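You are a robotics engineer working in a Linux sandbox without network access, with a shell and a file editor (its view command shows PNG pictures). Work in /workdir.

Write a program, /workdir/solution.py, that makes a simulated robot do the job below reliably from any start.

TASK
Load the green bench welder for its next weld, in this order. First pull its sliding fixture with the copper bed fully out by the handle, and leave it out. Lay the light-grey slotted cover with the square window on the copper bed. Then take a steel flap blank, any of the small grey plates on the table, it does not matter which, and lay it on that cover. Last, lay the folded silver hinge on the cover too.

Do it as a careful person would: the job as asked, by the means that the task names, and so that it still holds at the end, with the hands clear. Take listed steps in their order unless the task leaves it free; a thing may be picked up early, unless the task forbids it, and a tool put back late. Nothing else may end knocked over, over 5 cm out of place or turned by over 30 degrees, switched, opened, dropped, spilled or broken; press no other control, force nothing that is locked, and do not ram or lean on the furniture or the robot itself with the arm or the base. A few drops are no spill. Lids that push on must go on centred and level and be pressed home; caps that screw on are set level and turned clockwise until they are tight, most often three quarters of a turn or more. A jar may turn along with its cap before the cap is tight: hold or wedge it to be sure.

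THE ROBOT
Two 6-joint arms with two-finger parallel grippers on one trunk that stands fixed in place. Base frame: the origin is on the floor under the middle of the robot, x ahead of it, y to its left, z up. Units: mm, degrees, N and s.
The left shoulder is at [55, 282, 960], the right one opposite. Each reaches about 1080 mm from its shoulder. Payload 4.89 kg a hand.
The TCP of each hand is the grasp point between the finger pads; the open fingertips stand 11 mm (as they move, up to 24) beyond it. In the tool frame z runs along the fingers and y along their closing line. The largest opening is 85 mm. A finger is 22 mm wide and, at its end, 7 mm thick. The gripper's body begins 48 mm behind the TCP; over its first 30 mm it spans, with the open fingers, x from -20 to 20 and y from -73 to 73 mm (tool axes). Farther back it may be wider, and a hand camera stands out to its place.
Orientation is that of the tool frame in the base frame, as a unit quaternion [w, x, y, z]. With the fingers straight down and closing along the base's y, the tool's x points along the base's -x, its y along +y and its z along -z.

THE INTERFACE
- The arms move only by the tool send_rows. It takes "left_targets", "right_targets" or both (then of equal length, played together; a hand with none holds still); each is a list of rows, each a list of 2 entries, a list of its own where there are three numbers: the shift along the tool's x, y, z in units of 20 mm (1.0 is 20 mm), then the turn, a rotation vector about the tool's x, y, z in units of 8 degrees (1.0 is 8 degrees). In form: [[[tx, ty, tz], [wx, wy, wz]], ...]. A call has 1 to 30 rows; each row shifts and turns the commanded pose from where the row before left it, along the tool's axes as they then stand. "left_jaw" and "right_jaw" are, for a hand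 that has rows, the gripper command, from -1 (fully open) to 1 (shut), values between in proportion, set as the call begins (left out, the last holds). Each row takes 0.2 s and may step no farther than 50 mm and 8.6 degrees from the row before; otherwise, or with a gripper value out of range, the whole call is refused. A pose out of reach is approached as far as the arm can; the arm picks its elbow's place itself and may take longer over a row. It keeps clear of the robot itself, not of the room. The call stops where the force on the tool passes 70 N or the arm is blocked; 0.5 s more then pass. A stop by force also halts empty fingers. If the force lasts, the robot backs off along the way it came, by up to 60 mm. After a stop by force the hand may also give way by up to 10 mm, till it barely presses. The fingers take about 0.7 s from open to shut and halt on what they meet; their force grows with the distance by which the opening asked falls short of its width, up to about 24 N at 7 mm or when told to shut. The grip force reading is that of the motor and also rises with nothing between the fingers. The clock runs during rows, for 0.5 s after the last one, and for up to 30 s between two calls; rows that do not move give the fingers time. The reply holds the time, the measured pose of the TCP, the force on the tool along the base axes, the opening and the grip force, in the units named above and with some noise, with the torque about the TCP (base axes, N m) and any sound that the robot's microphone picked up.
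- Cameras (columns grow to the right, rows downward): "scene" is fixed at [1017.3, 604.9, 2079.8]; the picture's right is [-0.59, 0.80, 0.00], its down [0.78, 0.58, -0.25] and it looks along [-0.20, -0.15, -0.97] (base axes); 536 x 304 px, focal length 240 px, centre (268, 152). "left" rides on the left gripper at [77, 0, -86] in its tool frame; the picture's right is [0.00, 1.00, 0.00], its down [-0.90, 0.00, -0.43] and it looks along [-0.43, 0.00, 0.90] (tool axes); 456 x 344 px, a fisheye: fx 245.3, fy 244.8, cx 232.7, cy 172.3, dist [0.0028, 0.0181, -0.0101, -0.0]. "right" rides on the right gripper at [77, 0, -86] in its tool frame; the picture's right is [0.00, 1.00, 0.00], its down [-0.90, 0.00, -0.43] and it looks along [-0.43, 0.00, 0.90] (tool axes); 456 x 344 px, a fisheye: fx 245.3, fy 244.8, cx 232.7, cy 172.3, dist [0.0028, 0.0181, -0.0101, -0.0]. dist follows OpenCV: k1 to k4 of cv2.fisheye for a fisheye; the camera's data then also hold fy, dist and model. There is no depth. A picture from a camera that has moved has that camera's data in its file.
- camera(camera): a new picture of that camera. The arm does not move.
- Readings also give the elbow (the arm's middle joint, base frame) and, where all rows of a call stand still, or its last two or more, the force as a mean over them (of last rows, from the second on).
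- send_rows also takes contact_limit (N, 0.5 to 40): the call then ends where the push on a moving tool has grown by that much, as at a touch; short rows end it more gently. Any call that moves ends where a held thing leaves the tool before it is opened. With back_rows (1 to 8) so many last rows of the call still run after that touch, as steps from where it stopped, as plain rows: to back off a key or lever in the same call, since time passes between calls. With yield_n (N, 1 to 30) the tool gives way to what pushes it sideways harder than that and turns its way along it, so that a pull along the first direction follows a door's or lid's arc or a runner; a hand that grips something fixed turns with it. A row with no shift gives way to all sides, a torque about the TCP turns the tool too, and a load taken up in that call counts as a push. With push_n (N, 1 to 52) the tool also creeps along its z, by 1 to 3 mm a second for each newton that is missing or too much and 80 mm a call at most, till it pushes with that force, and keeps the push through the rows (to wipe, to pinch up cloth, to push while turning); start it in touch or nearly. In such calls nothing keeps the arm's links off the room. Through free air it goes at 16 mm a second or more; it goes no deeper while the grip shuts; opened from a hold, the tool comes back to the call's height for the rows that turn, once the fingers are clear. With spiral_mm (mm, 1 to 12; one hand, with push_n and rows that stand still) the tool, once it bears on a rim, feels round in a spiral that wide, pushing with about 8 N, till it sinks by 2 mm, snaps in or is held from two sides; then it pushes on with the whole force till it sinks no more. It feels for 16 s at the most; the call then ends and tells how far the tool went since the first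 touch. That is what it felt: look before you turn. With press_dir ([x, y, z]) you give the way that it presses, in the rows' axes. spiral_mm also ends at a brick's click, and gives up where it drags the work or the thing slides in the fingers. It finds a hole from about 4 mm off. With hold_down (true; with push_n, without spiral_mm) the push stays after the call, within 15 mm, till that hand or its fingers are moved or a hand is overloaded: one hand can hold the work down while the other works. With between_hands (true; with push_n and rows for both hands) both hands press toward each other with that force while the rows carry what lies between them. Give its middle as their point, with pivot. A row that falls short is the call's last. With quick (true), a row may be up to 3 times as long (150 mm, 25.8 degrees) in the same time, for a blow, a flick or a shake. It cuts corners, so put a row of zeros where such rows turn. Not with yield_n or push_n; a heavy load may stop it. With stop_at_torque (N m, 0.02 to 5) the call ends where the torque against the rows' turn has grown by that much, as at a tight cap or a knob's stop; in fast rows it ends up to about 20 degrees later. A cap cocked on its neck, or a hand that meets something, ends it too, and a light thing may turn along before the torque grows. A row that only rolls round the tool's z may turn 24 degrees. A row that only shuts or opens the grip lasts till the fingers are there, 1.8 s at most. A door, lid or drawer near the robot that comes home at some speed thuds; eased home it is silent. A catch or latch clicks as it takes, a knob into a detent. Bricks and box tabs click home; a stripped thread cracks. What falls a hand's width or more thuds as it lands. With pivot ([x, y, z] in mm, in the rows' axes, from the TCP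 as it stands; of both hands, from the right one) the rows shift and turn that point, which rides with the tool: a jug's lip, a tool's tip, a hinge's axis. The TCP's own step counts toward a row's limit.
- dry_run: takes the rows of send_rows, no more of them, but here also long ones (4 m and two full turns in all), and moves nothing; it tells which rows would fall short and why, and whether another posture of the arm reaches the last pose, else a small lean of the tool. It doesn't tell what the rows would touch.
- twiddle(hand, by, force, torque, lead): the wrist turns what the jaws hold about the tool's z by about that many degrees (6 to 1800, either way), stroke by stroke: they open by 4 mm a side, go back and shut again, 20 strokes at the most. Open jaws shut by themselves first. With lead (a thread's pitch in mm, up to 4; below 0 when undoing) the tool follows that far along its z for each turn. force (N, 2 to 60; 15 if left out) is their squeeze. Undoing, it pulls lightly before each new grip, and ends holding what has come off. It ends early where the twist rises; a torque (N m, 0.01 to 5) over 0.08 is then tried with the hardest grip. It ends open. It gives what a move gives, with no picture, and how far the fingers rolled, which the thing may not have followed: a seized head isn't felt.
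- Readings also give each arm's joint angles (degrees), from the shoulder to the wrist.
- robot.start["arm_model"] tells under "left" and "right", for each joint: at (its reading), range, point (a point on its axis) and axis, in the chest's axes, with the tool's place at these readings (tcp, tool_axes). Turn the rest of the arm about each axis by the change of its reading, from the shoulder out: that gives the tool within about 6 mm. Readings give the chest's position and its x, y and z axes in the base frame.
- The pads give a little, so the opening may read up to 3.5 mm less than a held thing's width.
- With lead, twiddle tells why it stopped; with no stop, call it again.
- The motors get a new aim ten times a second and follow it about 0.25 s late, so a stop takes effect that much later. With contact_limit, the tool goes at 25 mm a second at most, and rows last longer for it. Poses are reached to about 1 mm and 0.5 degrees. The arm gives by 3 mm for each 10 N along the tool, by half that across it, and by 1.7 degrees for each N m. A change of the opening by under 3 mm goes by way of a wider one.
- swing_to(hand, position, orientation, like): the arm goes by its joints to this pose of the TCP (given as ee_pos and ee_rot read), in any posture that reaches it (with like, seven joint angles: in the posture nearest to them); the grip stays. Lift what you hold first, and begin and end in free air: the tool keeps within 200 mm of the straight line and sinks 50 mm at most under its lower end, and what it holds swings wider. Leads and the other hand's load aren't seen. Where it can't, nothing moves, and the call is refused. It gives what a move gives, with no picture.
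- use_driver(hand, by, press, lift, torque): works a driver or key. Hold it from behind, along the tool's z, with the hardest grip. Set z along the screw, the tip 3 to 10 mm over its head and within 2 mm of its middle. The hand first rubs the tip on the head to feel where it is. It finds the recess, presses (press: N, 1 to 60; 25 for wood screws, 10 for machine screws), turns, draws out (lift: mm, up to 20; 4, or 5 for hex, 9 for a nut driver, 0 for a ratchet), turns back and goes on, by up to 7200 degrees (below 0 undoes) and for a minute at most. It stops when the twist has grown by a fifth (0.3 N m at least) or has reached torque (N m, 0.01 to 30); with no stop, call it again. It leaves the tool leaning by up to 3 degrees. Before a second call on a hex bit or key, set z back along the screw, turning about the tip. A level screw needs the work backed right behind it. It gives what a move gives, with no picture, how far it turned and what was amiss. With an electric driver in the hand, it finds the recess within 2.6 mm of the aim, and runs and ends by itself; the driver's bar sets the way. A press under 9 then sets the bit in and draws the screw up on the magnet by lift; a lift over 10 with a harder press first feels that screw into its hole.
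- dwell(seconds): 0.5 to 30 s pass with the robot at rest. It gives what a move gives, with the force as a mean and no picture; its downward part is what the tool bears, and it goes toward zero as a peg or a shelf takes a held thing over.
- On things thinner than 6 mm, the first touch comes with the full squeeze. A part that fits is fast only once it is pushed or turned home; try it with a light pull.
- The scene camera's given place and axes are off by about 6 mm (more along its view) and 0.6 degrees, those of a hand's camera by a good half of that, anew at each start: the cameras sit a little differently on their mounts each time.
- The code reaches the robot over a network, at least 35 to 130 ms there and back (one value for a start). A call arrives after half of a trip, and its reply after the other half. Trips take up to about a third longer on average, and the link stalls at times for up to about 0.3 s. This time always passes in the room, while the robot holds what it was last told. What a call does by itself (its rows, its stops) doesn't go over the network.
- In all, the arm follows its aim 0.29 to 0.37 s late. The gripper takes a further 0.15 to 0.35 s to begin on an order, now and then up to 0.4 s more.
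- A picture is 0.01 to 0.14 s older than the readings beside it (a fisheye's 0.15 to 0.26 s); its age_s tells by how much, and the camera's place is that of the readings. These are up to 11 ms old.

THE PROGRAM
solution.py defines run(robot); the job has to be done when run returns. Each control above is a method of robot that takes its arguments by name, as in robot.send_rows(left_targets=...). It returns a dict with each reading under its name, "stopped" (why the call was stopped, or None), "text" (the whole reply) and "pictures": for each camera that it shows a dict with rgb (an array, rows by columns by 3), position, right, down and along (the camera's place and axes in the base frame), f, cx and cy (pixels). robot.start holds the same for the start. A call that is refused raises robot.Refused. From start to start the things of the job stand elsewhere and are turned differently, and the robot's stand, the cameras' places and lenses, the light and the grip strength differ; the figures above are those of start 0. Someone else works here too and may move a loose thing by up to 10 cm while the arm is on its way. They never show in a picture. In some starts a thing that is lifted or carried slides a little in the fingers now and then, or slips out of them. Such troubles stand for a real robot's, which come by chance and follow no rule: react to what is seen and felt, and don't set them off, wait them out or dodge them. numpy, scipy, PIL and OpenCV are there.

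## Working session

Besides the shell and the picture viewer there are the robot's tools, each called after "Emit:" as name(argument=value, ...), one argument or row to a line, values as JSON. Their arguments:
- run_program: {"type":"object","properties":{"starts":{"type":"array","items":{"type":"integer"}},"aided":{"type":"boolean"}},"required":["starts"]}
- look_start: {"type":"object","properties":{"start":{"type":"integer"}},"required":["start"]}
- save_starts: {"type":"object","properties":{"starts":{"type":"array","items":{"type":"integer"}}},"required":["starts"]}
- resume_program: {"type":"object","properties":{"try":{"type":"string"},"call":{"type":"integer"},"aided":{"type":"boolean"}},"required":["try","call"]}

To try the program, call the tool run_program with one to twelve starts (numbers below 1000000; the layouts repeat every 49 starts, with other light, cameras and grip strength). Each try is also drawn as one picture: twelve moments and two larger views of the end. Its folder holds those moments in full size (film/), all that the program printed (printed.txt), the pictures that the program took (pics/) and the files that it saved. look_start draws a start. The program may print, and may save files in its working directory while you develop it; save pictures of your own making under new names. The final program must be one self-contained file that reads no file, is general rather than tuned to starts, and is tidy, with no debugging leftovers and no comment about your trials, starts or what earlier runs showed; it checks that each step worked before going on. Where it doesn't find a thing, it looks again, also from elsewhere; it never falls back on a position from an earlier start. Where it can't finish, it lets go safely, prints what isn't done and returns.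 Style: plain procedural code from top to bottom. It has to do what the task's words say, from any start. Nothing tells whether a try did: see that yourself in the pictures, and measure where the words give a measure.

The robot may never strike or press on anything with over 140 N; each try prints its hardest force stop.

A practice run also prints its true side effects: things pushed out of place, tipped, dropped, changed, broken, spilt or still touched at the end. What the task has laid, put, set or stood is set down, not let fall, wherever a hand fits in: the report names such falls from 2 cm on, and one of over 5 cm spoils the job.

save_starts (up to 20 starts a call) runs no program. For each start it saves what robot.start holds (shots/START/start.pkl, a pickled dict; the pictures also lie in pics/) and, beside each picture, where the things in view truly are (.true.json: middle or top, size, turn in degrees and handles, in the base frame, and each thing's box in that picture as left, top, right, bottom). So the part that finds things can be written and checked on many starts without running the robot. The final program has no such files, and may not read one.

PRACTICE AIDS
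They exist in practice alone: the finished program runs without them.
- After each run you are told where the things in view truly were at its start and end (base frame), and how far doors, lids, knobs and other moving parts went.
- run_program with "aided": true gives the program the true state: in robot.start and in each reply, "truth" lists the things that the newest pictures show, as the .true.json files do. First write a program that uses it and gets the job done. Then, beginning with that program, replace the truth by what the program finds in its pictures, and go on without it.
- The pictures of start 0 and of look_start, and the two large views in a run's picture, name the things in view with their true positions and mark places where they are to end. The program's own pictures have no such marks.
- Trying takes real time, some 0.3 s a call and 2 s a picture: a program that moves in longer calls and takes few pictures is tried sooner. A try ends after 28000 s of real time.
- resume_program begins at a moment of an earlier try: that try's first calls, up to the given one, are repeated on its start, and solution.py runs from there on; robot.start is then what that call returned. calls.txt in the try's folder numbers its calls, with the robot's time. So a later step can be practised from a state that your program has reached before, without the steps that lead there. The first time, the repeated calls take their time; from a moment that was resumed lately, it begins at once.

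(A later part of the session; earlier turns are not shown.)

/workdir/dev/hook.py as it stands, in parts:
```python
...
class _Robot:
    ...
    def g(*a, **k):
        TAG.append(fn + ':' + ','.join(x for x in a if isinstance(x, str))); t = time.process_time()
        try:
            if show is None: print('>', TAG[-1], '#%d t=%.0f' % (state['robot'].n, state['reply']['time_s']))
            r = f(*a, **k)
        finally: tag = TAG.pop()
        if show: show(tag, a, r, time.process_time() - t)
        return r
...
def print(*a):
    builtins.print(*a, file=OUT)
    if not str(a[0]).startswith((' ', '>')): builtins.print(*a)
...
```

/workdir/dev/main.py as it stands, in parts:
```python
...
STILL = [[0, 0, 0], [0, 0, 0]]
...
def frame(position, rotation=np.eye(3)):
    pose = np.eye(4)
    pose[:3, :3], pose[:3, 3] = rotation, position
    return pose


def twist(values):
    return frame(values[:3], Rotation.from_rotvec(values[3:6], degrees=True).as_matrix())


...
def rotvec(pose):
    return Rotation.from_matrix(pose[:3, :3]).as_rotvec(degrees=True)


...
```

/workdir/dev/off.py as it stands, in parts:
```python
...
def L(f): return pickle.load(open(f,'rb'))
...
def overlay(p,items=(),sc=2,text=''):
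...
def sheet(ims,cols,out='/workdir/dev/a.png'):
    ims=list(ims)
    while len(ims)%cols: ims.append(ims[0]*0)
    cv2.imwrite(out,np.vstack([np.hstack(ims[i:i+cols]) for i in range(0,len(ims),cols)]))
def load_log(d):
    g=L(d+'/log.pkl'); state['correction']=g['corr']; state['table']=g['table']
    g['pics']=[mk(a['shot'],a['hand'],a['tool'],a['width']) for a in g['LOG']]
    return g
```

Emit:
run_program(
  starts=[3,5,6,11,13,15,26,27],
  aided=true,
)

```text
start 3: the program ran to its end; ended at 280 s after 181 calls; force stops 0; side effects: none; picture: runs/011_start3/film.png
truly, at the start (base frame, mm): welding shuttle middle [1107.0, -40.0, 778.0], slid to 0.0 (shut 0.0, open 105.0); slotted vent cover middle [796.0, 135.0, 754.0], turned 84.0 degrees; welding nest top [1110.0, -40.0, 786.0], turned -90.0 degrees; steel flap blank middle [770.0, -220.0, 751.0], turned 0.0 degrees; butt hinge middle [681.0, -102.0, 753.0], turned 161.0 degrees; steel flap blank middle [1052.0, 884.0, 755.0], turned -73.0 degrees; steel flap blank middle [1116.0, 919.0, 756.0], turned -64.0 degrees; steel flap blank middle [1215.0, 865.0, 758.0], turned -33.0 degrees; steel flap blank middle [1173.0, 757.0, 760.0], turned -71.0 degrees; steel flap blank middle [1191.0, 776.0, 761.0], turned -66.0 degrees; steel flap blank middle [1192.0, 691.0, 757.0], turned -112.0 degrees; steel flap blank middle [1196.0, 697.0, 757.0], turned -106.0 degrees; steel flap blank middle [1204.0, 714.0, 759.0], turned -107.0 degrees; steel flap blank middle [1212.0, 729.0, 759.0], turned -90.0 degrees; steel flap blank middle [1223.0, 743.0, 758.0], turned -90.0 degrees; steel flap blank middle [1230.0, 758.0, 758.0], turned -109.0 degrees
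truly, at the end (base frame, mm): welding shuttle middle [1002.0, -40.0, 778.0], slid to 104.8 (shut 0.0, open 105.0); slotted vent cover middle [1005.0, -39.0, 790.0], turned -180.0 degrees; welding nest top [1005.0, -40.0, 786.0], turned -90.0 degrees; steel flap blank middle [1022.0, -78.0, 795.0], turned 0.0 degrees; butt hinge middle [967.0, -83.0, 797.0], turned -177.0 degrees; steel flap blank middle [1052.0, 884.0, 755.0], turned -73.0 degrees; steel flap blank middle [1116.0, 919.0, 756.0], turned -64.0 degrees; steel flap blank middle [1215.0, 865.0, 758.0], turned -33.0 degrees; steel flap blank middle [1191.0, 776.0, 761.0], turned -66.0 degrees; steel flap blank middle [1192.0, 691.0, 757.0], turned -112.0 degrees; steel flap blank middle [1196.0, 697.0, 757.0], turned -106.0 degrees; steel flap blank middle [1204.0, 714.0, 759.0], turned -107.0 degrees; steel flap blank middle [1212.0, 729.0, 759.0], turned -90.0 degrees; steel flap blank middle [1223.0, 743.0, 758.0], turned -90.0 degrees; steel flap blank middle [1230.0, 758.0, 758.0], turned -109.0 degrees; steel flap blank middle [1230.0, 772.0, 759.0], turned -109.0 degrees
truly, parts that move: welding shuttle slides from 0 (shut) to 105 (open) mm: 0 at the start, 0 to 105 on the way, 104.8 at the end
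cover True
Trying again: the flap is not in the fingers
Trying again: no hand can get at the flap
Trying again: no hand can get at the flap
Trying again: no hand can get at the flap
Trying again: no hand can get at the flap
Trying again: no hand can get at the flap
Trying again: no hand can get at the flap
flap False
hinge True
end 181 calls 280.1 s

start 5: the program ran to its end; ended at 328 s after 200 calls; force stops 0; side effects: none; picture: runs/011_start5/film.png
truly, at the start (base frame, mm): welding shuttle middle [1057.0, 10.0, 778.0], slid to 0.0 (shut 0.0, open 105.0); slotted vent cover middle [811.0, 500.0, 754.0], turned 136.0 degrees; welding nest top [1060.0, 10.0, 786.0], turned -90.0 degrees; steel flap blank middle [720.0, -170.0, 751.0], turned 0.0 degrees; butt hinge middle [813.0, 141.0, 753.0], turned 14.0 degrees; steel flap blank middle [1002.0, 934.0, 755.0], turned -73.0 degrees; steel flap blank middle [1034.0, 953.0, 755.0], turned -57.0 degrees; steel flap blank middle [1066.0, 970.0, 756.0], turned -64.0 degrees; steel flap blank middle [1165.0, 915.0, 758.0], turned -33.0 degrees; steel flap blank middle [1123.0, 808.0, 760.0], turned -71.0 degrees; steel flap blank middle [1141.0, 826.0, 761.0], turned -66.0 degrees; steel flap blank middle [1141.0, 742.0, 757.0], turned -112.0 degrees; steel flap blank middle [1146.0, 747.0, 757.0], turned -106.0 degrees; steel flap blank middle [1154.0, 764.0, 759.0], turned -107.0 degrees; steel flap blank middle [1162.0, 780.0, 759.0], turned -90.0 degrees; steel flap blank middle [1173.0, 794.0, 758.0], turned -90.0 degrees
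truly, at the end (base frame, mm): welding shuttle middle [952.0, 10.0, 778.0], slid to 105.0 (shut 0.0, open 105.0); slotted vent cover middle [954.0, 10.0, 790.0], turned -180.0 degrees; welding nest top [955.0, 10.0, 786.0], turned -90.0 degrees; steel flap blank middle [967.0, -33.0, 795.0], turned 0.0 degrees; butt hinge middle [919.0, -34.0, 797.0], turned 2.0 degrees; steel flap blank middle [1165.0, 915.0, 758.0], turned -33.0 degrees; steel flap blank middle [1123.0, 808.0, 760.0], turned -71.0 degrees; steel flap blank middle [1141.0, 826.0, 761.0], turned -66.0 degrees; steel flap blank middle [1141.0, 742.0, 757.0], turned -112.0 degrees; steel flap blank middle [1146.0, 747.0, 757.0], turned -106.0 degrees; steel flap blank middle [1154.0, 764.0, 759.0], turned -107.0 degrees; steel flap blank middle [1162.0, 780.0, 759.0], turned -90.0 degrees; steel flap blank middle [1173.0, 794.0, 758.0], turned -90.0 degrees; steel flap blank middle [1180.0, 808.0, 758.0], turned -109.0 degrees; steel flap blank middle [1180.0, 823.0, 759.0], turned -109.0 degrees; steel flap blank middle [1190.0, 835.0, 759.0], turned -115.0 degrees
truly, parts that move: welding shuttle slides from 0 (shut) to 105 (open) mm: 0 at the start, 0 to 105 on the way, 105 at the end
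cover True
flap True
hinge True
end 200 calls 328.3 s

start 6: the program ran to its end; ended at 362 s after 221 calls; force stops 0; side effects: none; picture: runs/011_start6/film.png
truly, at the start (base frame, mm): welding shuttle middle [1007.0, -90.0, 778.0], slid to 0.0 (shut 0.0, open 105.0); slotted vent cover middle [609.0, 239.0, 754.0], turned -23.0 degrees; welding nest top [1010.0, -90.0, 786.0], turned -90.0 degrees; steel flap blank middle [670.0, -270.0, 751.0], turned 0.0 degrees; butt hinge middle [616.0, -161.0, 753.0], turned 59.0 degrees; steel flap blank middle [952.0, 834.0, 755.0], turned -73.0 degrees; steel flap blank middle [985.0, 853.0, 755.0], turned -57.0 degrees; steel flap blank middle [1016.0, 869.0, 756.0], turned -64.0 degrees; steel flap blank middle [1115.0, 815.0, 758.0], turned -33.0 degrees; steel flap blank middle [1073.0, 707.0, 760.0], turned -71.0 degrees; steel flap blank middle [1091.0, 726.0, 761.0], turned -66.0 degrees; steel flap blank middle [1092.0, 641.0, 757.0], turned -112.0 degrees; steel flap blank middle [1096.0, 647.0, 757.0], turned -106.0 degrees; steel flap blank middle [1104.0, 664.0, 759.0], turned -107.0 degrees; steel flap blank middle [1112.0, 680.0, 759.0], turned -90.0 degrees; steel flap blank middle [1123.0, 693.0, 758.0], turned -90.0 degrees
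truly, at the end (base frame, mm): welding shuttle middle [902.0, -90.0, 778.0], slid to 104.9 (shut 0.0, open 105.0); slotted vent cover middle [906.0, -89.0, 790.0], turned -180.0 degrees; welding nest top [905.0, -90.0, 786.0], turned -90.0 degrees; steel flap blank middle [926.0, -130.0, 795.0], turned 2.0 degrees; steel flap blank middle [952.0, 834.0, 755.0], turned -73.0 degrees; steel flap blank middle [985.0, 853.0, 755.0], turned -57.0 degrees; steel flap blank middle [993.0, 861.0, 756.0], turned -62.0 degrees; steel flap blank middle [1016.0, 869.0, 756.0], turned -64.0 degrees; steel flap blank middle [1015.0, 741.0, 750.0], turned -39.0 degrees; steel flap blank middle [1115.0, 815.0, 758.0], turned -33.0 degrees; steel flap blank middle [1010.0, 682.0, 757.0], turned -73.0 degrees; steel flap blank middle [1073.0, 707.0, 760.0], turned -71.0 degrees; steel flap blank middle [1091.0, 726.0, 761.0], turned -66.0 degrees; steel flap blank middle [1092.0, 641.0, 757.0], turned -112.0 degrees; steel flap blank middle [1096.0, 647.0, 757.0], turned -106.0 degrees; steel flap blank middle [1104.0, 664.0, 759.0], turned -107.0 degrees
truly, parts that move: welding shuttle slides from 0 (shut) to 105 (open) mm: 0 at the start, 0 to 105 on the way, 104.9 at the end
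cover True
Trying again: the fingers missed the flap
Trying again: no hand can get at the flap
Trying again: no hand can get at the flap
Trying again: no hand can get at the flap
Trying again: no hand can get at the flap
Trying again: no hand can get at the flap
Trying again: no hand can get at the flap
flap False
hinge True
end 221 calls 361.5 s

start 11: the program ran to its end; ended at 257 s after 161 calls; force stops 0; side effects: none; picture: runs/011_start11/film.png
truly, at the start (base frame, mm): welding shuttle middle [1107.0, -40.0, 778.0], slid to 0.0 (shut 0.0, open 105.0); slotted vent cover middle [808.0, 182.0, 754.0], turned -159.0 degrees; welding nest top [1110.0, -40.0, 786.0], turned -90.0 degrees; steel flap blank middle [770.0, -220.0, 751.0], turned 0.0 degrees; butt hinge middle [843.0, -6.0, 753.0], turned 158.0 degrees; steel flap blank middle [1052.0, 884.0, 755.0], turned -73.0 degrees; steel flap blank middle [1116.0, 919.0, 756.0], turned -64.0 degrees; steel flap blank middle [1215.0, 865.0, 758.0], turned -33.0 degrees; steel flap blank middle [1173.0, 757.0, 760.0], turned -71.0 degrees; steel flap blank middle [1191.0, 776.0, 761.0], turned -66.0 degrees; steel flap blank middle [1192.0, 691.0, 757.0], turned -112.0 degrees; steel flap blank middle [1196.0, 697.0, 757.0], turned -106.0 degrees; steel flap blank middle [1204.0, 714.0, 759.0], turned -107.0 degrees; steel flap blank middle [1212.0, 729.0, 759.0], turned -90.0 degrees; steel flap blank middle [1223.0, 743.0, 758.0], turned -90.0 degrees; steel flap blank middle [1230.0, 758.0, 758.0], turned -109.0 degrees
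truly, at the end (base frame, mm): welding shuttle middle [1002.0, -40.0, 778.0], slid to 104.8 (shut 0.0, open 105.0); slotted vent cover middle [1005.0, -41.0, 790.0], turned 180.0 degrees; welding nest top [1005.0, -40.0, 786.0], turned -90.0 degrees; steel flap blank middle [1016.0, -84.0, 795.0], turned 0.0 degrees; butt hinge middle [966.0, -85.0, 797.0], turned -179.0 degrees; steel flap blank middle [1052.0, 884.0, 755.0], turned -73.0 degrees; steel flap blank middle [1116.0, 919.0, 756.0], turned -64.0 degrees; steel flap blank middle [1215.0, 865.0, 758.0], turned -33.0 degrees; steel flap blank middle [1191.0, 776.0, 761.0], turned -66.0 degrees; steel flap blank middle [1192.0, 691.0, 757.0], turned -112.0 degrees; steel flap blank middle [1196.0, 697.0, 757.0], turned -106.0 degrees; steel flap blank middle [1204.0, 714.0, 759.0], turned -107.0 degrees; steel flap blank middle [1212.0, 729.0, 759.0], turned -90.0 degrees; steel flap blank middle [1223.0, 743.0, 758.0], turned -90.0 degrees; steel flap blank middle [1230.0, 758.0, 758.0], turned -109.0 degrees; steel flap blank middle [1230.0, 772.0, 759.0], turned -109.0 degrees
truly, parts that move: welding shuttle slides from 0 (shut) to 105 (open) mm: 0 at the start, 0 to 104.9 on the way, 104.8 at the end
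cover True
Trying again: stopped in row 3 (right hand): the held thing left the tool; the commanded pose is now the measured one
flap True
hinge True
end 161 calls 257.1 s

start 13: the program ran to its end; ended at 331 s after 203 calls; force stops 0; side effects: none; picture: runs/011_start13/film.png
truly, at the start (base frame, mm): welding shuttle middle [1057.0, -40.0, 778.0], slid to 0.0 (shut 0.0, open 105.0); slotted vent cover middle [778.0, 457.0, 754.0], turned -70.0 degrees; welding nest top [1060.0, -40.0, 786.0], turned -90.0 degrees; steel flap blank middle [720.0, -220.0, 751.0], turned 0.0 degrees; butt hinge middle [793.0, -185.0, 753.0], turned -22.0 degrees; steel flap blank middle [1002.0, 884.0, 755.0], turned -73.0 degrees; steel flap blank middle [1035.0, 903.0, 755.0], turned -57.0 degrees; steel flap blank middle [1066.0, 919.0, 756.0], turned -64.0 degrees; steel flap blank middle [1165.0, 865.0, 758.0], turned -33.0 degrees; steel flap blank middle [1123.0, 757.0, 760.0], turned -71.0 degrees; steel flap blank middle [1141.0, 776.0, 761.0], turned -66.0 degrees; steel flap blank middle [1142.0, 691.0, 757.0], turned -112.0 degrees; steel flap blank middle [1146.0, 697.0, 757.0], turned -106.0 degrees; steel flap blank middle [1154.0, 714.0, 759.0], turned -107.0 degrees; steel flap blank middle [1162.0, 730.0, 759.0], turned -90.0 degrees; steel flap blank middle [1173.0, 743.0, 758.0], turned -90.0 degrees
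truly, at the end (base frame, mm): welding shuttle middle [952.0, -40.0, 778.0], slid to 105.0 (shut 0.0, open 105.0); slotted vent cover middle [955.0, -41.0, 790.0], turned -180.0 degrees; welding nest top [955.0, -40.0, 786.0], turned -90.0 degrees; steel flap blank middle [973.0, -83.0, 795.0], turned 0.0 degrees; steel flap blank middle [1165.0, 865.0, 758.0], turned -33.0 degrees; steel flap blank middle [1123.0, 757.0, 760.0], turned -71.0 degrees; steel flap blank middle [1141.0, 776.0, 761.0], turned -66.0 degrees; steel flap blank middle [1146.0, 697.0, 757.0], turned -106.0 degrees; steel flap blank middle [1154.0, 714.0, 759.0], turned -107.0 degrees; steel flap blank middle [1162.0, 730.0, 759.0], turned -90.0 degrees; steel flap blank middle [1173.0, 743.0, 758.0], turned -90.0 degrees; steel flap blank middle [1180.0, 758.0, 758.0], turned -109.0 degrees; steel flap blank middle [1180.0, 772.0, 759.0], turned -109.0 degrees; steel flap blank middle [1190.0, 785.0, 759.0], turned -115.0 degrees; steel flap blank middle [1196.0, 791.0, 759.0], turned -112.0 degrees; steel flap blank middle [1005.0, 694.0, 758.0], turned -44.0 degrees
truly, parts that move: welding shuttle slides from 0 (shut) to 105 (open) mm: 0 at the start, 0 to 105 on the way, 105 at the end
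cover True
Trying again: no hand can get at the flap
Trying again: no hand can get at the flap
Trying again: no hand can get at the flap
Trying again: no hand can get at the flap
Trying again: no hand can get at the flap
Trying again: no hand can get at the flap
flap False
hinge True
end 203 calls 330.9 s

start 15: the program ran to its end; ended at 340 s after 222 calls; force stops 0; side effects: none; picture: runs/011_start15/film.png
truly, at the start (base frame, mm): welding shuttle middle [1057.0, -40.0, 778.0], slid to 0.0 (shut 0.0, open 105.0); slotted vent cover middle [822.0, 97.0, 754.0], turned -11.0 degrees; welding nest top [1060.0, -40.0, 786.0], turned -90.0 degrees; steel flap blank middle [720.0, -220.0, 751.0], turned 0.0 degrees; butt hinge middle [725.0, -105.0, 753.0], turned 127.0 degrees; steel flap blank middle [1002.0, 884.0, 755.0], turned -73.0 degrees; steel flap blank middle [1066.0, 920.0, 756.0], turned -64.0 degrees; steel flap blank middle [1165.0, 865.0, 758.0], turned -33.0 degrees; steel flap blank middle [1123.0, 758.0, 760.0], turned -71.0 degrees; steel flap blank middle [1141.0, 776.0, 761.0], turned -66.0 degrees; steel flap blank middle [1141.0, 692.0, 757.0], turned -112.0 degrees; steel flap blank middle [1146.0, 697.0, 757.0], turned -106.0 degrees; steel flap blank middle [1154.0, 714.0, 759.0], turned -107.0 degrees; steel flap blank middle [1162.0, 730.0, 759.0], turned -90.0 degrees; steel flap blank middle [1173.0, 744.0, 758.0], turned -90.0 degrees; steel flap blank middle [1180.0, 758.0, 758.0], turned -109.0 degrees
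truly, at the end (base frame, mm): welding shuttle middle [952.0, -40.0, 778.0], slid to 105.0 (shut 0.0, open 105.0); slotted vent cover middle [955.0, -40.0, 790.0], turned -180.0 degrees; welding nest top [955.0, -40.0, 786.0], turned -90.0 degrees; steel flap blank middle [973.0, -84.0, 795.0], turned -1.0 degrees; steel flap blank middle [1165.0, 865.0, 758.0], turned -33.0 degrees; steel flap blank middle [1141.0, 776.0, 761.0], turned -66.0 degrees; steel flap blank middle [1146.0, 697.0, 757.0], turned -106.0 degrees; steel flap blank middle [1154.0, 714.0, 759.0], turned -107.0 degrees; steel flap blank middle [1162.0, 730.0, 759.0], turned -90.0 degrees; steel flap blank middle [1173.0, 744.0, 758.0], turned -90.0 degrees; steel flap blank middle [1180.0, 758.0, 758.0], turned -109.0 degrees; steel flap blank middle [1180.0, 773.0, 759.0], turned -109.0 degrees; steel flap blank middle [1190.0, 785.0, 759.0], turned -115.0 degrees; steel flap blank middle [1195.0, 791.0, 759.0], turned -112.0 degrees; steel flap blank middle [1065.0, 717.0, 765.0], turned -43.0 degrees; steel flap blank middle [1002.0, 888.0, 761.0], turned -44.0 degrees
truly, parts that move: welding shuttle slides from 0 (shut) to 105 (open) mm: 0 at the start, 0 to 105 on the way, 105 at the end
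cover True
Trying again: no hand can get at the flap
Trying again: no hand can get at the flap
Trying again: no hand can get at the flap
Trying again: no hand can get at the flap
Trying again: no hand can get at the flap
Trying again: no hand can get at the flap
flap False
hinge True
end 222 calls 339.5 s

start 26: the program ran to its end; ended at 357 s after 228 calls; force stops 0; side effects: none; picture: runs/011_start26/film.png
truly, at the start (base frame, mm): welding shuttle middle [1007.0, -40.0, 778.0], slid to 0.0 (shut 0.0, open 105.0); slotted vent cover middle [738.0, 269.0, 754.0], turned 37.0 degrees; welding nest top [1010.0, -40.0, 786.0], turned -90.0 degrees; steel flap blank middle [670.0, -220.0, 751.0], turned 0.0 degrees; butt hinge middle [777.0, -55.0, 753.0], turned 69.0 degrees; steel flap blank middle [952.0, 884.0, 755.0], turned -73.0 degrees; steel flap blank middle [1016.0, 919.0, 756.0], turned -64.0 degrees; steel flap blank middle [1115.0, 865.0, 758.0], turned -33.0 degrees; steel flap blank middle [1091.0, 776.0, 761.0], turned -66.0 degrees; steel flap blank middle [1092.0, 691.0, 757.0], turned -112.0 degrees; steel flap blank middle [1096.0, 697.0, 757.0], turned -106.0 degrees; steel flap blank middle [1104.0, 714.0, 759.0], turned -107.0 degrees; steel flap blank middle [1112.0, 730.0, 759.0], turned -90.0 degrees; steel flap blank middle [1123.0, 743.0, 758.0], turned -90.0 degrees; steel flap blank middle [1130.0, 772.0, 759.0], turned -109.0 degrees; steel flap blank middle [1146.0, 791.0, 759.0], turned -112.0 degrees
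truly, at the end (base frame, mm): welding shuttle middle [902.0, -40.0, 778.0], slid to 105.0 (shut 0.0, open 105.0); slotted vent cover middle [906.0, -40.0, 790.0], turned 180.0 degrees; welding nest top [905.0, -40.0, 786.0], turned -90.0 degrees; steel flap blank middle [918.0, -85.0, 795.0], turned 0.0 degrees; steel flap blank middle [1115.0, 865.0, 758.0], turned -33.0 degrees; steel flap blank middle [1091.0, 776.0, 761.0], turned -66.0 degrees; steel flap blank middle [1096.0, 697.0, 757.0], turned -106.0 degrees; steel flap blank middle [1104.0, 714.0, 759.0], turned -107.0 degrees; steel flap blank middle [1112.0, 730.0, 759.0], turned -90.0 degrees; steel flap blank middle [1123.0, 743.0, 758.0], turned -90.0 degrees; steel flap blank middle [1130.0, 772.0, 759.0], turned -109.0 degrees; steel flap blank middle [1146.0, 791.0, 759.0], turned -112.0 degrees; steel flap blank middle [1015.0, 717.0, 765.0], turned -43.0 degrees; steel flap blank middle [952.0, 888.0, 761.0], turned -44.0 degrees; steel flap blank middle [970.0, 904.0, 764.0], turned -62.0 degrees; steel flap blank middle [994.0, 914.0, 765.0], turned -67.0 degrees
truly, parts that move: welding shuttle slides from 0 (shut) to 105 (open) mm: 0 at the start, 0 to 105 on the way, 105 at the end
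Trying again: stopped in row 18 (right hand): the held thing left the tool; the commanded pose is now the measured one
cover True
flap True
hinge True
end 228 calls 357.1 s

start 27: the program ran to its end; ended at 274 s after 166 calls; force stops 0; side effects: none; picture: runs/011_start27/film.png
truly, at the start (base frame, mm): welding shuttle middle [1007.0, -40.0, 778.0], slid to 0.0 (shut 0.0, open 105.0); slotted vent cover middle [593.0, 406.0, 754.0], turned -179.0 degrees; welding nest top [1010.0, -40.0, 786.0], turned -90.0 degrees; steel flap blank middle [670.0, -220.0, 751.0], turned 0.0 degrees; butt hinge middle [581.0, -101.0, 753.0], turned 97.0 degrees; steel flap blank middle [952.0, 884.0, 755.0], turned -73.0 degrees; steel flap blank middle [985.0, 903.0, 755.0], turned -57.0 degrees; steel flap blank middle [1016.0, 919.0, 756.0], turned -64.0 degrees; steel flap blank middle [1115.0, 865.0, 758.0], turned -33.0 degrees; steel flap blank middle [1010.0, 732.0, 757.0], turned -73.0 degrees; steel flap blank middle [1073.0, 757.0, 760.0], turned -71.0 degrees; steel flap blank middle [1091.0, 776.0, 761.0], turned -66.0 degrees; steel flap blank middle [1092.0, 691.0, 757.0], turned -112.0 degrees; steel flap blank middle [1096.0, 697.0, 757.0], turned -106.0 degrees; steel flap blank middle [1104.0, 714.0, 759.0], turned -107.0 degrees; steel flap blank middle [1112.0, 730.0, 759.0], turned -90.0 degrees
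truly, at the end (base frame, mm): welding shuttle middle [902.0, -40.0, 778.0], slid to 105.0 (shut 0.0, open 105.0); slotted vent cover middle [905.0, -40.0, 790.0], turned 180.0 degrees; welding nest top [905.0, -40.0, 786.0], turned -90.0 degrees; steel flap blank middle [918.0, -85.0, 795.0], turned -1.0 degrees; steel flap blank middle [952.0, 884.0, 755.0], turned -73.0 degrees; steel flap blank middle [985.0, 903.0, 755.0], turned -57.0 degrees; steel flap blank middle [993.0, 911.0, 756.0], turned -62.0 degrees; steel flap blank middle [1016.0, 919.0, 756.0], turned -64.0 degrees; steel flap blank middle [1015.0, 791.0, 750.0], turned -39.0 degrees; steel flap blank middle [1115.0, 865.0, 758.0], turned -33.0 degrees; steel flap blank middle [988.0, 728.0, 756.0], turned -65.0 degrees; steel flap blank middle [1010.0, 732.0, 757.0], turned -73.0 degrees; steel flap blank middle [1073.0, 757.0, 760.0], turned -71.0 degrees; steel flap blank middle [1091.0, 776.0, 761.0], turned -66.0 degrees; steel flap blank middle [1092.0, 691.0, 757.0], turned -112.0 degrees; steel flap blank middle [1096.0, 697.0, 757.0], turned -106.0 degrees
truly, parts that move: welding shuttle slides from 0 (shut) to 105 (open) mm: 0 at the start, 0 to 105 on the way, 105 at the end
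cover True
flap True
hinge True
end 166 calls 274.4 s
```

```bash
cd /workdir; for s in 3 6 13; do echo == $s; awk '/load:flap/{f=1} /no hand can/{if(f)exit} f' runs/011_start$s/trace.txt | grep -v "plan\|^> [tcl][aa]" | cut -c1-170 | tail -14; done
```

```text
== 3
  fit flap #134 [1017.47  -81.28  798.07] yaw 1.75 tilt [0.98 3.52] share 0.89 score 0.57 TRUE [1021.0, -81.0, 795.0] 1.0 0
> load:flap #134 t=214
  fit flap #136 [1017.39  -82.14  798.01] yaw 1.74 tilt [0.98 3.52] share 0.66 score 0.52 TRUE [1021.0, -81.0, 795.0] 1.0 0
  fit flap #138 [1013.92  -80.11  798.09] yaw 3.74 tilt [1.1  3.49] share 0.59 score 0.51 TRUE [1021.0, -81.0, 795.0] 1.0 0
   #143 right stop: TOUCH p [1015.4, -81.1, 813.1] F [-0.7, 0.3, 2.1] w 80.6 g 0.1
   #144 right stop: None p [1015.2, -82.2, 814.8] F [-0.8, -1.6, 4.9] w 72.9 g 2.3
  fit flap #146 [1000.91  -87.88  810.15] yaw -3.91 tilt [ 1.27 -1.  ] share 0.45 score 0.26 TRUE [1022.0, -79.0, 795.0] 0.0 0
Trying again: the flap is not in the fingers
   #147 right stop: TOUCH p [1015.5, -80.1, 815.3] F [-0.1, -0.4, 0.9] w 72.6 g 0.0
   #148 right stop: None p [1015.5, -80.2, 815.3] F [0.6, -0.5, -0.3] w 82.4 g 0.0
> seek:flap #149 t=236
  fit flap #151 [929.37 -53.93 751.39] yaw 0.37 tilt [0. 0.] share 0.87 score 0.61 TRUE [1022.0, -78.0, 795.0] 0.0 0
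> load:flap #151 t=238
> set_aside:flap #151 t=238
== 6
   #171 right stop: None p [925.8, -133.3, 812.6] F [0.9, 0.4, -0.5] w 82.8 g 0.1
> view_fixture: #172 t=284
  fit flap #176 [ 918.16 -132.81  798.2 ] yaw 2.61 tilt [1.97 4.5 ] share 0.87 score 0.47 TRUE [925.0, -133.0, 795.0] 2.0 0
> load:flap #176 t=290
  fit flap #178 [ 922.04 -127.83  798.72] yaw 5.03 tilt [2.16 4.41] share 0.69 score 0.52 TRUE [925.0, -133.0, 795.0] 2.0 0
  fit flap #180 [ 915.5  -132.64  798.13] yaw 3.92 tilt [2.08 4.45] share 0.71 score 0.43 TRUE [925.0, -133.0, 795.0] 2.0 0
   #185 right stop: TOUCH p [919.0, -133.4, 813.5] F [-0.5, 0.4, 0.8] w 80.5 g 0.1
   #186 right stop: None p [918.7, -133.9, 815.5] F [-0.9, -1.5, 5.2] w 71.9 g 1.9
Trying again: the fingers missed the flap
   #187 right stop: None p [918.6, -134.0, 815.5] F [-0.8, -0.1, -0.7] w 82.4 g 0.1
> seek:flap #188 t=308
  fit flap #190 [ 828.09 -103.72  750.57] yaw 0.92 tilt [0. 0.] share 0.88 score 0.55 TRUE [926.0, -130.0, 795.0] 2.0 0
> load:flap #190 t=311
> set_aside:flap #190 t=311
== 13
  fit flap #146 [965.6  -85.27 807.64] yaw 0.42 tilt [-1.   -0.21] share 0.93 score 0.56 TRUE [969.0, -84.0, 805.0] 0.0 1
  fit flap #151 [966.65 -85.45 807.35] yaw 0.72 tilt [-1.75  0.03] share 0.92 score 0.53 TRUE [971.0, -84.0, 804.0] 0.0 1
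  fit flap #156 [967.16 -84.98 806.41] yaw 0.82 tilt [-1.83  0.46] share 0.87 score 0.45 TRUE [973.0, -83.0, 802.0] 0.0 1
   #157 right stop: TOUCH p [975.5, -82.9, 812.5] F [0.2, 0.0, 0.3] w 73.6 g 4.5
   #158 right stop: None p [975.5, -83.0, 812.5] F [-0.6, -0.2, -0.8] w 82.8 g 0.1
> view_fixture: #159 t=262
  fit flap #163 [969.01 -83.27 798.  ] yaw 1.61 tilt [1.42 3.91] share 0.88 score 0.52 TRUE [973.0, -83.0, 795.0] 0.0 0
> load:flap #163 t=268
  fit flap #165 [972.87 -85.42 797.95] yaw -0.38 tilt [1.29 3.96] share 0.75 score 0.54 TRUE [973.0, -83.0, 795.0] 0.0 0
  fit flap #167 [965.53 -81.97 798.01] yaw -1.64 tilt [1.2  3.98] share 0.45 score 0.47 TRUE [973.0, -83.0, 795.0] 0.0 0
> seek:flap #167 t=273
  fit flap #169 [878.28 -54.79 750.82] yaw 0.50 tilt [0. 0.] share 0.84 score 0.55 TRUE [973.0, -83.0, 795.0] 0.0 0
> load:flap #169 t=275
> set_aside:flap #169 t=275
```

```bash
cd /workdir; cat > dev/vw.py <<'E'
from off import *
# usage: run:call[:k] ...  shows the fits made at that call
ims=[]
for a in sys.argv[1:]:
    d,*ns=a.split(':'); g=load_log('runs/'+d)
    for n in ns:
        for i,e in enumerate(g['LOG']):
            if e['call']==int(n):
                it=[(c['name'],c['pose']) for c in g['CALLS'] if i in c['ids']]
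                ims.append(overlay(g['pics'][i],it,1.5,'%s #%s %s'%(d,n,e['tag'])))
sheet(ims,3)
E
python3 dev/vw.py 011_start13:146:156:161:163 011_start6:174:176
```

```text
(no output)
```

View /workdir/dev/a.png

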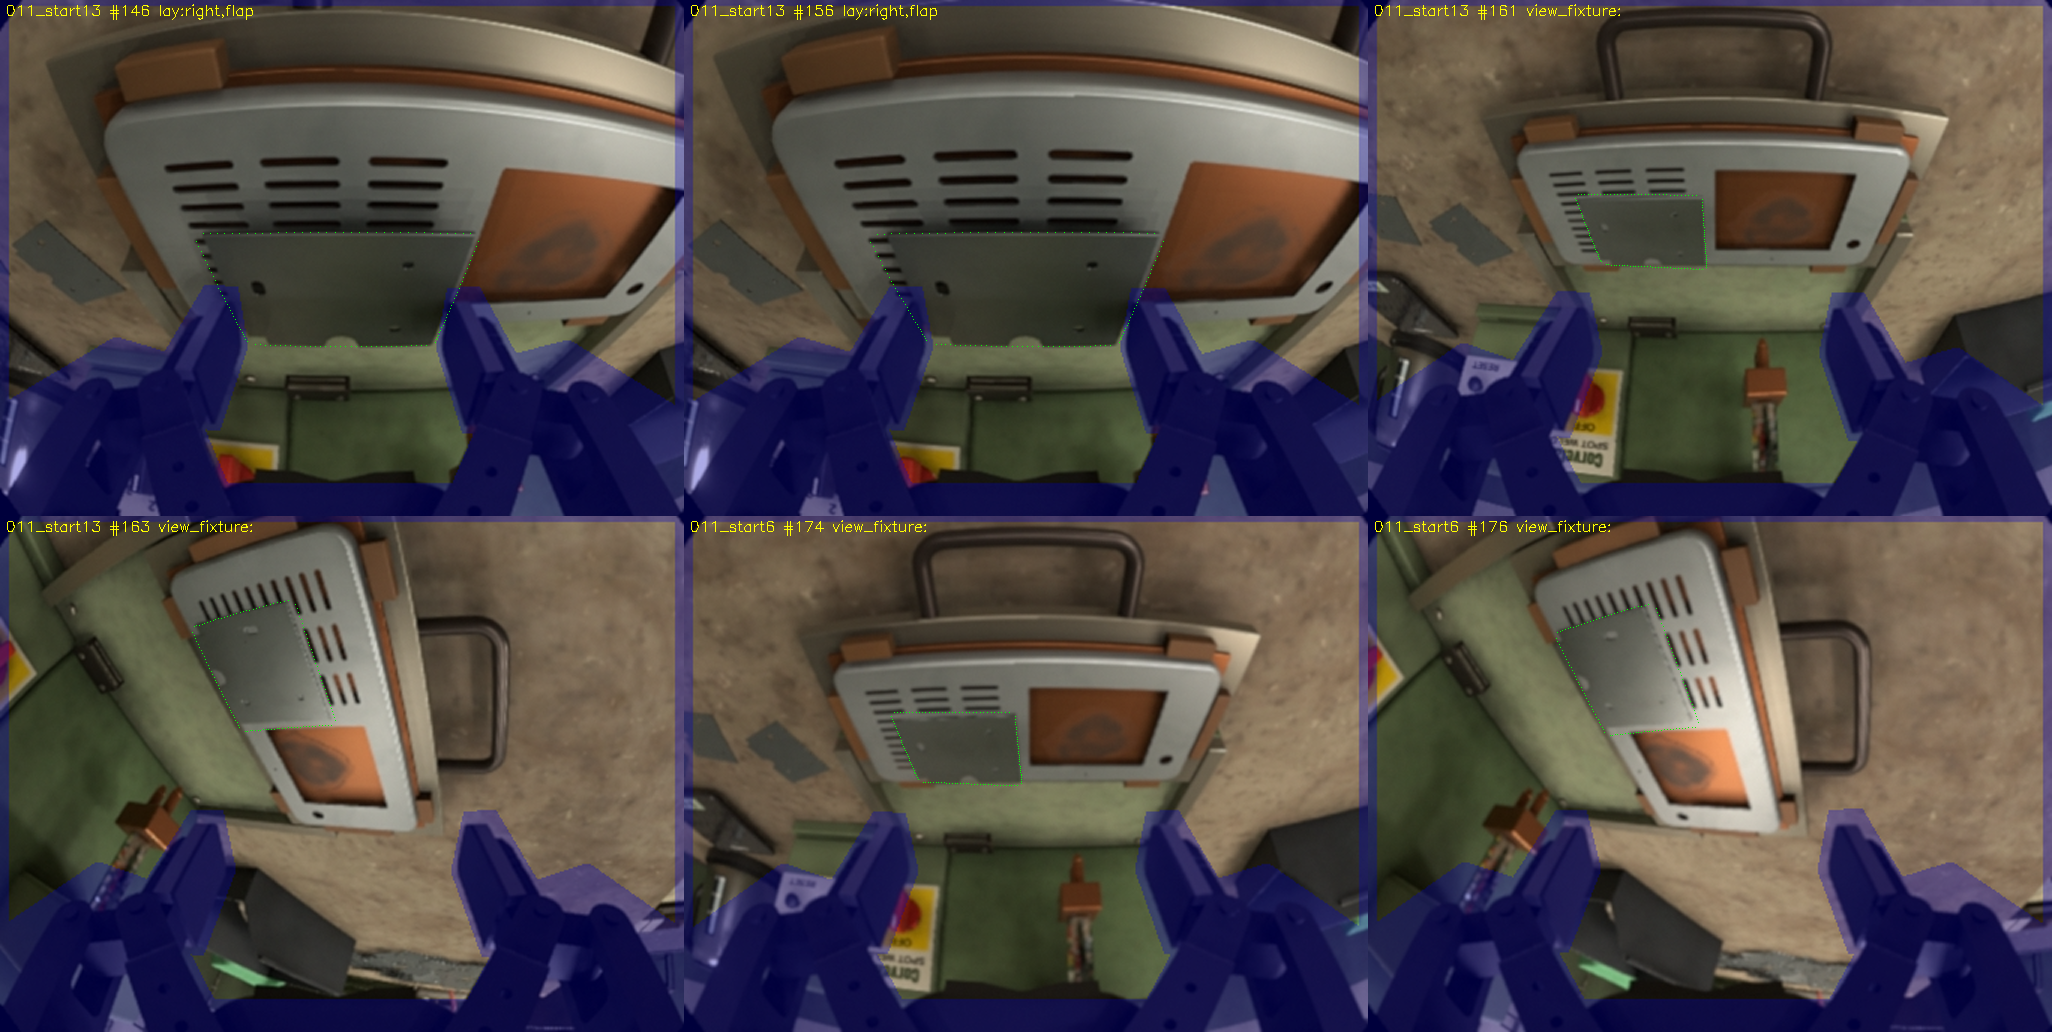

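```bash
cd /workdir; for s in 11 26; do echo == $s; grep -B5 -A8 "Trying again" runs/011_start$s/trace.txt | grep -v "plan\|^Trying" | cut -c1-160; done; cat > dev/t10.py <<'E'
from off import *
g=L('runs/011_start5/log.pkl'); last={}
k=0
for m in g['MOVES']:
    h=m['hand']; r=m['reply']; q=r[h+'_ee_rot']; T=frame(r[h+'_ee_pos'],Rotation.from_quat([*q[1:],q[0]]).as_matrix())
    if h in last and m['tag'] in('lay:right,cover',):
        C=last[h].copy()
        for s,w in m['args'][h+'_targets']: C=C@twist(np.r_[np.array(s)*20,np.array(w)*8])
        print(m['n'],'asked',C[:3,3]-last[h][:3,3],'got',T[:3,3]-last[h][:3,3],'rot asked',rotvec(C@inv(last[h])),'got',rotvec(T@inv(last[h])),r[h+'_joint angles'])
    last[h]=T
E
python3 dev/t10.py
```

```text
== 11
  fit flap #100 [ 769.89 -220.36  750.87] yaw 0.37 tilt [ 0. -0.] share 0.97 score 0.81 TRUE [770.0, -220.0, 751.0] 0.0 0
  fit flap #102 [ 769.26 -220.45  750.87] yaw 0.68 tilt [ 0. -0.] share 0.95 score 0.80 TRUE [770.0, -220.0, 751.0] 0.0 0
   #107 right stop: TOUCH p [770.5, -220.5, 766.7] F [0.1, 1.3, 1.5] w 80.0 g 0.3
   #108 right stop: None p [770.1, -220.5, 769.1] F [-2.1, 2.0, 5.9] w 72.6 g 8.5
   #109 right stop: stopped in row 3 (right hand): the held thing left the tool; the commanded pose is now the measured one p [769.6, -220.3, 770.2] F [1.0, -0.
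   #110 right stop: None p [769.6, -220.3, 769.0] F [-0.5, 0.2, -0.5] w 82.4 g 0.1
> seek:flap #111 t=184
  fit flap #113 [ 769.06 -210.25  750.87] yaw 1.79 tilt [-0.  0.] share 0.96 score 0.78 TRUE [769.0, -211.0, 751.0] 1.0 0
> load:flap #113 t=186
> take:right,flap #113 t=186
  fit flap #115 [ 768.37 -211.12  750.87] yaw 1.11 tilt [-0. -0.] share 0.96 score 0.80 TRUE [769.0, -211.0, 751.0] 1.0 0
  fit flap #117 [ 768.01 -210.7   750.87] yaw 1.15 tilt [0. 0.] share 0.98 score 0.80 TRUE [769.0, -211.0, 751.0] 1.0 0
== 26
   #57 right stop: TOUCH p [779.1, -52.1, 765.4] F [-0.5, -0.7, 3.0] w 82.9 g 1.0
   #58 right stop: None p [779.6, -51.7, 768.0] F [-0.4, -2.1, 7.5] w 74.6 g 9.6
  fit hinge #60 [778.89 -54.19 763.17] yaw 68.38 tilt [-2.5  -0.45] share 0.88 score 0.66 TRUE [779.0, -55.0, 765.0] 69.0 0
> carry:right,hinge #60 t=99
   #61 right stop: stopped in row 18 (right hand): the held thing left the tool; the commanded pose is now the measured one p [733.1, -57.2, 791.5] F [0.5, 0.6,
   #62 right stop: None p [733.4, -57.9, 791.7] F [-0.7, -0.6, 0.8] w 85.3 g 0.2
> seek:hinge #63 t=106
  fit hinge #65 [733.38 -59.45 750.93] yaw 21.95 tilt [-0. -0.] share 1.00 score 0.73 TRUE [734.0, -60.0, 753.0] 22.0 0
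> pull_fixture: #65 t=108
> view_fixture: #65 t=108
  fit fixture #69 [1009.89  -39.83  786.51] yaw -0.03 tilt [ 0.39 -0.21] share 0.94 score 0.88 TRUE [1010.0, -40.0, 786.0] -90.0 
   #76 right stop: None p [892.2, -40.2, 788.4] F [2.8, 0.1, 1.8] w 10.0 g 24.4
   #78 right stop: TOUCH p [788.0, -40.2, 788.4] F [0.6, -0.5, -2.0] w 9.7 g 25.3
111 asked [  0.88   0.75 -17.32] got [  1.9   0.1 -18. ] rot asked [ 0.33  0.46 -0.24] got [0.51 0.83 0.05] [11.9, 76.0, 0.0, 20.3, 102.6, 60.4, -76.8]
112 asked [-1.02  0.65  0.68] got [-0.5  1.5  0.7] rot asked [-0.18 -0.37 -0.29] got [-0.35 -0.5  -0.64] [12.1, 75.3, 0.0, 21.7, 104.1, 60.9, -76.0]
113 asked [-0.52 -0.85 -0.02] got [ 0.  -0.1  0. ] rot asked [0.18 0.14 0.35] got [-0.06  0.06  0.1 ] [12.1, 75.3, 0.0, 21.7, 104.1, 60.9, -76.0]
114 asked [-0.52 -0.75 -0.02] got [-0.7 -1.2 -0.6] rot asked [0.24 0.08 0.25] got [0.65 0.21 0.48] [11.9, 75.2, 0.0, 22.0, 103.9, 60.3, -76.7]
116 asked [  0.   0. -18.] got [-0.5  0.4 -8.3] rot asked [-0. -0.  0.] got [-0.18 -0.14 -0.12] [12.0, 75.6, 0.0, 22.6, 104.8, 60.5, -76.6]
117 asked [0. 0. 0.] got [ 0.  -0.1  0.1] rot asked [-0. -0.  0.] got [-0. -0.  0.] [12.0, 75.6, 0.0, 22.6, 104.8, 60.5, -76.6]
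118 asked [ 0.  0. 30.] got [-0.1  1.3 30.5] rot asked [-0. -0.  0.] got [-0. -0.  0.] [12.1, 74.4, 0.0, 20.6, 101.6, 60.5, -76.5]
```

```bash
cd /workdir; cat > dev/t11.py <<'E'
from off import *
import glob
for d in sorted(glob.glob('runs/%s_*'%sys.argv[1])):
    g=L(d+'/log.pkl'); Mv=g['MOVES']
    for i,m in enumerate(Mv):
        h=m['hand']
        if m['tag'].startswith('take') and sys.argv[2] in m['tag'] and all(r==STILL for r in m['args'][h+'_targets']) and h+'_jaw' in m['args']:
            o=d[9:]
            for mm in Mv[i-1:i+2]:
                r=mm['reply']; q=r[h+'_ee_rot']; R=Rotation.from_quat([*q[1:],q[0]]).as_matrix()
                o+=' | z %.1f dh %.1f Fz %.1f Tx %.2f w %.1f g %.1f'%(r[h+'_ee_pos'][2],R[2,1]*76,r[h+'_force'][2],R[:,0]@r[h+'_wrist_torque'],r[h+'_grip_width'],r[h+'_grasp_force'])
            print(o,'LOST' if Mv[i+1]['reply']['stopped'] else '')
E
python3 dev/t11.py 011 flap; python3 dev/t11.py 011 hinge
```

```text
start11 | z 766.7 dh -0.0 Fz 1.5 Tx -0.04 w 80.0 g 0.3 | z 769.1 dh 0.1 Fz 5.9 Tx -0.04 w 72.6 g 8.5 | z 770.2 dh 0.1 Fz 0.9 Tx -0.03 w 71.5 g 0.5 LOST
start11 | z 766.5 dh -0.1 Fz 0.5 Tx -0.07 w 80.3 g 0.2 | z 768.8 dh 0.1 Fz 4.3 Tx -0.02 w 73.6 g 5.3 | z 781.8 dh -0.1 Fz -0.5 Tx -0.00 w 73.2 g 3.8 
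start13 | z 766.4 dh 0.1 Fz 1.4 Tx 0.12 w 80.4 g 0.1 | z 768.5 dh -0.1 Fz 5.7 Tx 0.05 w 73.8 g 5.5 | z 782.2 dh 0.1 Fz -0.1 Tx -0.01 w 73.1 g 4.0 
start15 | z 766.2 dh 0.2 Fz 1.0 Tx 0.05 w 80.4 g 0.4 | z 768.6 dh 0.0 Fz 4.9 Tx 0.00 w 73.2 g 6.3 | z 782.2 dh 0.2 Fz -0.8 Tx -0.01 w 73.2 g 5.1 
start26 | z 765.9 dh 0.0 Fz 0.3 Tx 0.05 w 80.6 g 0.9 | z 768.4 dh 0.0 Fz 6.3 Tx 0.04 w 73.2 g 4.2 | z 781.8 dh 0.0 Fz -0.3 Tx 0.02 w 73.2 g 3.5 
start27 | z 766.1 dh 0.0 Fz 0.6 Tx 0.05 w 79.7 g 0.4 | z 768.6 dh 0.0 Fz 4.8 Tx -0.01 w 73.0 g 4.3 | z 781.9 dh 0.0 Fz -0.4 Tx 0.07 w 73.4 g 3.9 
start3 | z 766.6 dh -0.3 Fz 0.9 Tx -0.01 w 80.6 g 0.4 | z 768.8 dh -0.2 Fz 3.5 Tx -0.08 w 73.3 g 4.3 | z 782.3 dh -0.5 Fz -0.5 Tx -0.01 w 73.3 g 3.9 
start3 | z 813.1 dh 4.9 Fz 2.1 Tx 0.09 w 80.6 g 0.1 | z 814.8 dh 4.4 Fz 4.9 Tx 0.18 w 72.9 g 2.3 | z 828.1 dh 4.9 Fz -0.8 Tx -0.01 w 72.6 g 0.1 
start5 | z 766.2 dh 0.0 Fz 1.0 Tx 0.03 w 80.3 g 0.8 | z 768.6 dh 0.0 Fz 5.1 Tx -0.03 w 73.1 g 5.2 | z 782.0 dh 0.0 Fz -0.4 Tx 0.00 w 73.1 g 5.2 
start6 | z 766.3 dh -0.1 Fz 0.6 Tx -0.05 w 80.5 g 0.0 | z 768.6 dh -0.1 Fz 5.4 Tx -0.02 w 73.1 g 6.3 | z 782.8 dh -0.1 Fz -0.2 Tx -0.01 w 73.1 g 5.6 
start6 | z 813.5 dh 5.7 Fz 0.8 Tx 0.04 w 80.5 g 0.1 | z 815.5 dh 5.3 Fz 5.2 Tx 0.24 w 71.9 g 1.9 | z 815.5 dh 5.1 Fz -0.7 Tx -0.00 w 82.4 g 0.1 
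start11 | z 764.6 dh 0.1 Fz 0.3 Tx 0.03 w 85.3 g 0.0 | z 768.0 dh -0.1 Fz 8.0 Tx 0.11 w 75.0 g 10.8 | z 779.9 dh 0.1 Fz -0.1 Tx 0.03 w 75.0 g 10.8 
start13 | z 765.2 dh -0.1 Fz 0.3 Tx -0.02 w 82.8 g 0.0 | z 768.1 dh -0.0 Fz 7.0 Tx -0.05 w 75.0 g 9.1 | z 780.8 dh 0.0 Fz 0.2 Tx 0.02 w 75.0 g 8.8 
start15 | z 764.3 dh 0.1 Fz 0.1 Tx -0.02 w 85.2 g 0.2 | z 768.1 dh 0.0 Fz 7.6 Tx 0.13 w 74.9 g 12.9 | z 780.1 dh 0.0 Fz -0.7 Tx -0.00 w 74.9 g 12.4 
start26 | z 765.4 dh 0.1 Fz 3.0 Tx 0.02 w 82.9 g 1.0 | z 768.0 dh -0.0 Fz 7.5 Tx -0.08 w 74.6 g 9.6 | z 780.1 dh 0.1 Fz -0.5 Tx 0.02 w 74.6 g 8.7 
start26 | z 765.4 dh 0.0 Fz 3.5 Tx -0.02 w 82.8 g 0.8 | z 767.8 dh -0.1 Fz 8.1 Tx -0.02 w 74.9 g 9.2 | z 781.8 dh -0.1 Fz -0.4 Tx 0.00 w 74.9 g 10.0 
start27 | z 765.2 dh 0.1 Fz 0.5 Tx 0.01 w 82.5 g 0.0 | z 768.1 dh 0.0 Fz 6.7 Tx 0.17 w 75.0 g 10.7 | z 781.5 dh 0.1 Fz -0.6 Tx 0.02 w 75.0 g 10.4 
start3 | z 765.3 dh 0.0 Fz 1.9 Tx 0.04 w 82.5 g 0.6 | z 768.3 dh 0.1 Fz 10.1 Tx 0.07 w 74.6 g 9.3 | z 780.3 dh 0.0 Fz 0.0 Tx 0.02 w 74.6 g 9.1 
start5 | z 765.4 dh 0.1 Fz 2.3 Tx 0.03 w 82.4 g 0.7 | z 768.0 dh 0.1 Fz 7.1 Tx 0.03 w 75.1 g 11.7 | z 780.1 dh 0.1 Fz -0.2 Tx 0.00 w 75.1 g 12.0 
start6 | z 765.5 dh -0.1 Fz 1.0 Tx 0.02 w 82.5 g 0.1 | z 768.0 dh 0.0 Fz 9.3 Tx 0.06 w 75.0 g 12.5 | z 780.6 dh 0.0 Fz -0.2 Tx 0.03 w 75.0 g 11.8 
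```

```bash
cd /workdir; for s in 3 5 6 11 13 15 26 27; do grep "mount" runs/011_start$s/trace.txt | cut -c8-80 | tr '\n' ' '; echo;  grep "fit fixture" runs/011_start$s/trace.txt | tail -1 | cut -c14-150; done; grep -h -B1 "TOUCH" runs/011_start*/trace.txt | grep "fit cover" | grep " 79[0-9]\.\| 80[0-9]\." | cut -c12-150
```

```text
 left True [2.44 2.22 3.13] [ 0.03 -0.12 -0.02] 748.73 cpu 1.2  right True [ 0.43 -1.88  4.38] [-0.07  0.2   0.17] 751.39 cpu 1.9 
 #67 [1003.86  -40.66  787.25] yaw -0.08 tilt [ 0.2  -0.14] share 0.92 score 0.80 TRUE [1005.0, -40.0, 786.0] -90.0 
 left True [ 1.37 -0.96 -1.22] [-0.42 -0.05  0.53] 748.93 cpu 2.3  right True [-0.81 -2.54 -0.46] [-0.17  0.05 -0.39] 750.73 cpu 2.0 
 #67 [954.38  10.64 786.91] yaw 0.38 tilt [-0.04 -0.27] share 0.97 score 0.80 TRUE [955.0, 10.0, 786.0] -90.0 
 left True [ 3.8  -1.78  1.78] [-0.09 -0.03  0.03] 749.55 cpu 1.6  right True [ 2.19  2.07 -2.4 ] [0.13 0.36 0.27] 750.57 cpu 2.2 
 #67 [904.22 -89.6  785.94] yaw 0.11 tilt [ 0.59 -0.25] share 0.96 score 0.78 TRUE [905.0, -90.0, 786.0] -90.0 
 left True [ 1.37 -2.3   5.48] [-0.35  0.72 -0.32] 748.86 cpu 0.8  right True [-5.2   1.96 -2.05] [-0.36  0.68 -0.18] 750.87 cpu 2.0 
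 #67 [1004.57  -39.93  787.28] yaw 0.32 tilt [-0.18 -0.55] share 0.97 score 0.78 TRUE [1005.0, -40.0, 786.0] -90.0 
 left True [ 1.25 -0.03  2.46] [ 0.01  0.51 -0.21] 749.28 cpu 1.9  right True [2.31 2.44 1.  ] [-0.02  0.32 -0.13] 750.82 cpu 1.2 
 #67 [955.17 -40.39 786.04] yaw 0.15 tilt [ 0.19 -0.42] share 0.93 score 0.80 TRUE [955.0, -40.0, 786.0] -90.0 
 left True [ 0.25 -1.69  3.38] [-0.13  0.19  0.14] 749.57 cpu 1.4  right True [-1.53 -2.63  4.33] [-0.39 -0.01 -0.16] 750.77 cpu 1.9 
 #107 [954.15 -40.66 785.73] yaw -0.05 tilt [ 0.32 -0.11] share 0.95 score 0.80 TRUE [955.0, -40.0, 786.0] -90.0 
 left True [ 1.21 -3.3  -4.4 ] [0.09 0.42 0.03] 748.92 cpu 0.7  right True [-3.7  -1.33  5.  ] [-0.06  0.43 -0.07] 750.93 cpu 1.5 
 #84 [904.9  -39.75 787.12] yaw -0.20 tilt [-0.03 -0.4 ] share 0.95 score 0.81 TRUE [905.0, -40.0, 786.0] -90.0 
 left True [ 0.05 -2.81  7.41] [-0.25  0.47 -0.04] 749.16 cpu 2.4  right True [0.46 2.35 1.19] [-0.03  0.2   0.11] 751.30 cpu 1.5 
 #67 [904.48 -39.88 787.08] yaw 0.15 tilt [ 0.12 -0.4 ] share 0.94 score 0.79 TRUE [905.0, -40.0, 786.0] -90.0 
 #91 [1004.15  -40.01  802.08] yaw -179.36 tilt [-6.09 -0.7 ] share 0.88 score 0.54 TRUE [1004.0, -40.0, 804.0] -180.0 7
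 #116 [954.82 -40.74 795.65] yaw -179.62 tilt [ 0.81 -0.72] share 0.98 score 0.56 TRUE [955.0, -41.0, 799.0] -180.0 1
 #141 [954.06 -40.49 794.14] yaw 179.73 tilt [ 0.64 -2.52] share 0.89 score 0.48 TRUE [955.0, -40.0, 797.0] 180.0 2
 #143 [905.16 -39.59 796.29] yaw 179.65 tilt [ 0.7  -0.26] share 0.93 score 0.56 TRUE [905.0, -40.0, 799.0] 180.0 0
 #89 [904.39 -40.24 796.95] yaw 179.95 tilt [ 0.25 -0.16] share 0.98 score 0.62 TRUE [905.0, -40.0, 799.0] 180.0 0
 #87 [1003.55  -40.24  803.41] yaw -179.81 tilt [-6.39 -0.38] share 0.86 score 0.59 TRUE [1005.0, -39.0, 805.0] -180.0 7
 #115 [954.    10.86 795.75] yaw -179.35 tilt [ 0.31 -0.82] share 0.93 score 0.61 TRUE [954.0, 10.0, 798.0] -180.0 1
 #129 [904.21 -90.27 796.3 ] yaw -179.75 tilt [ 0.42 -0.23] share 0.95 score 0.64 TRUE [906.0, -90.0, 799.0] -180.0 0
```

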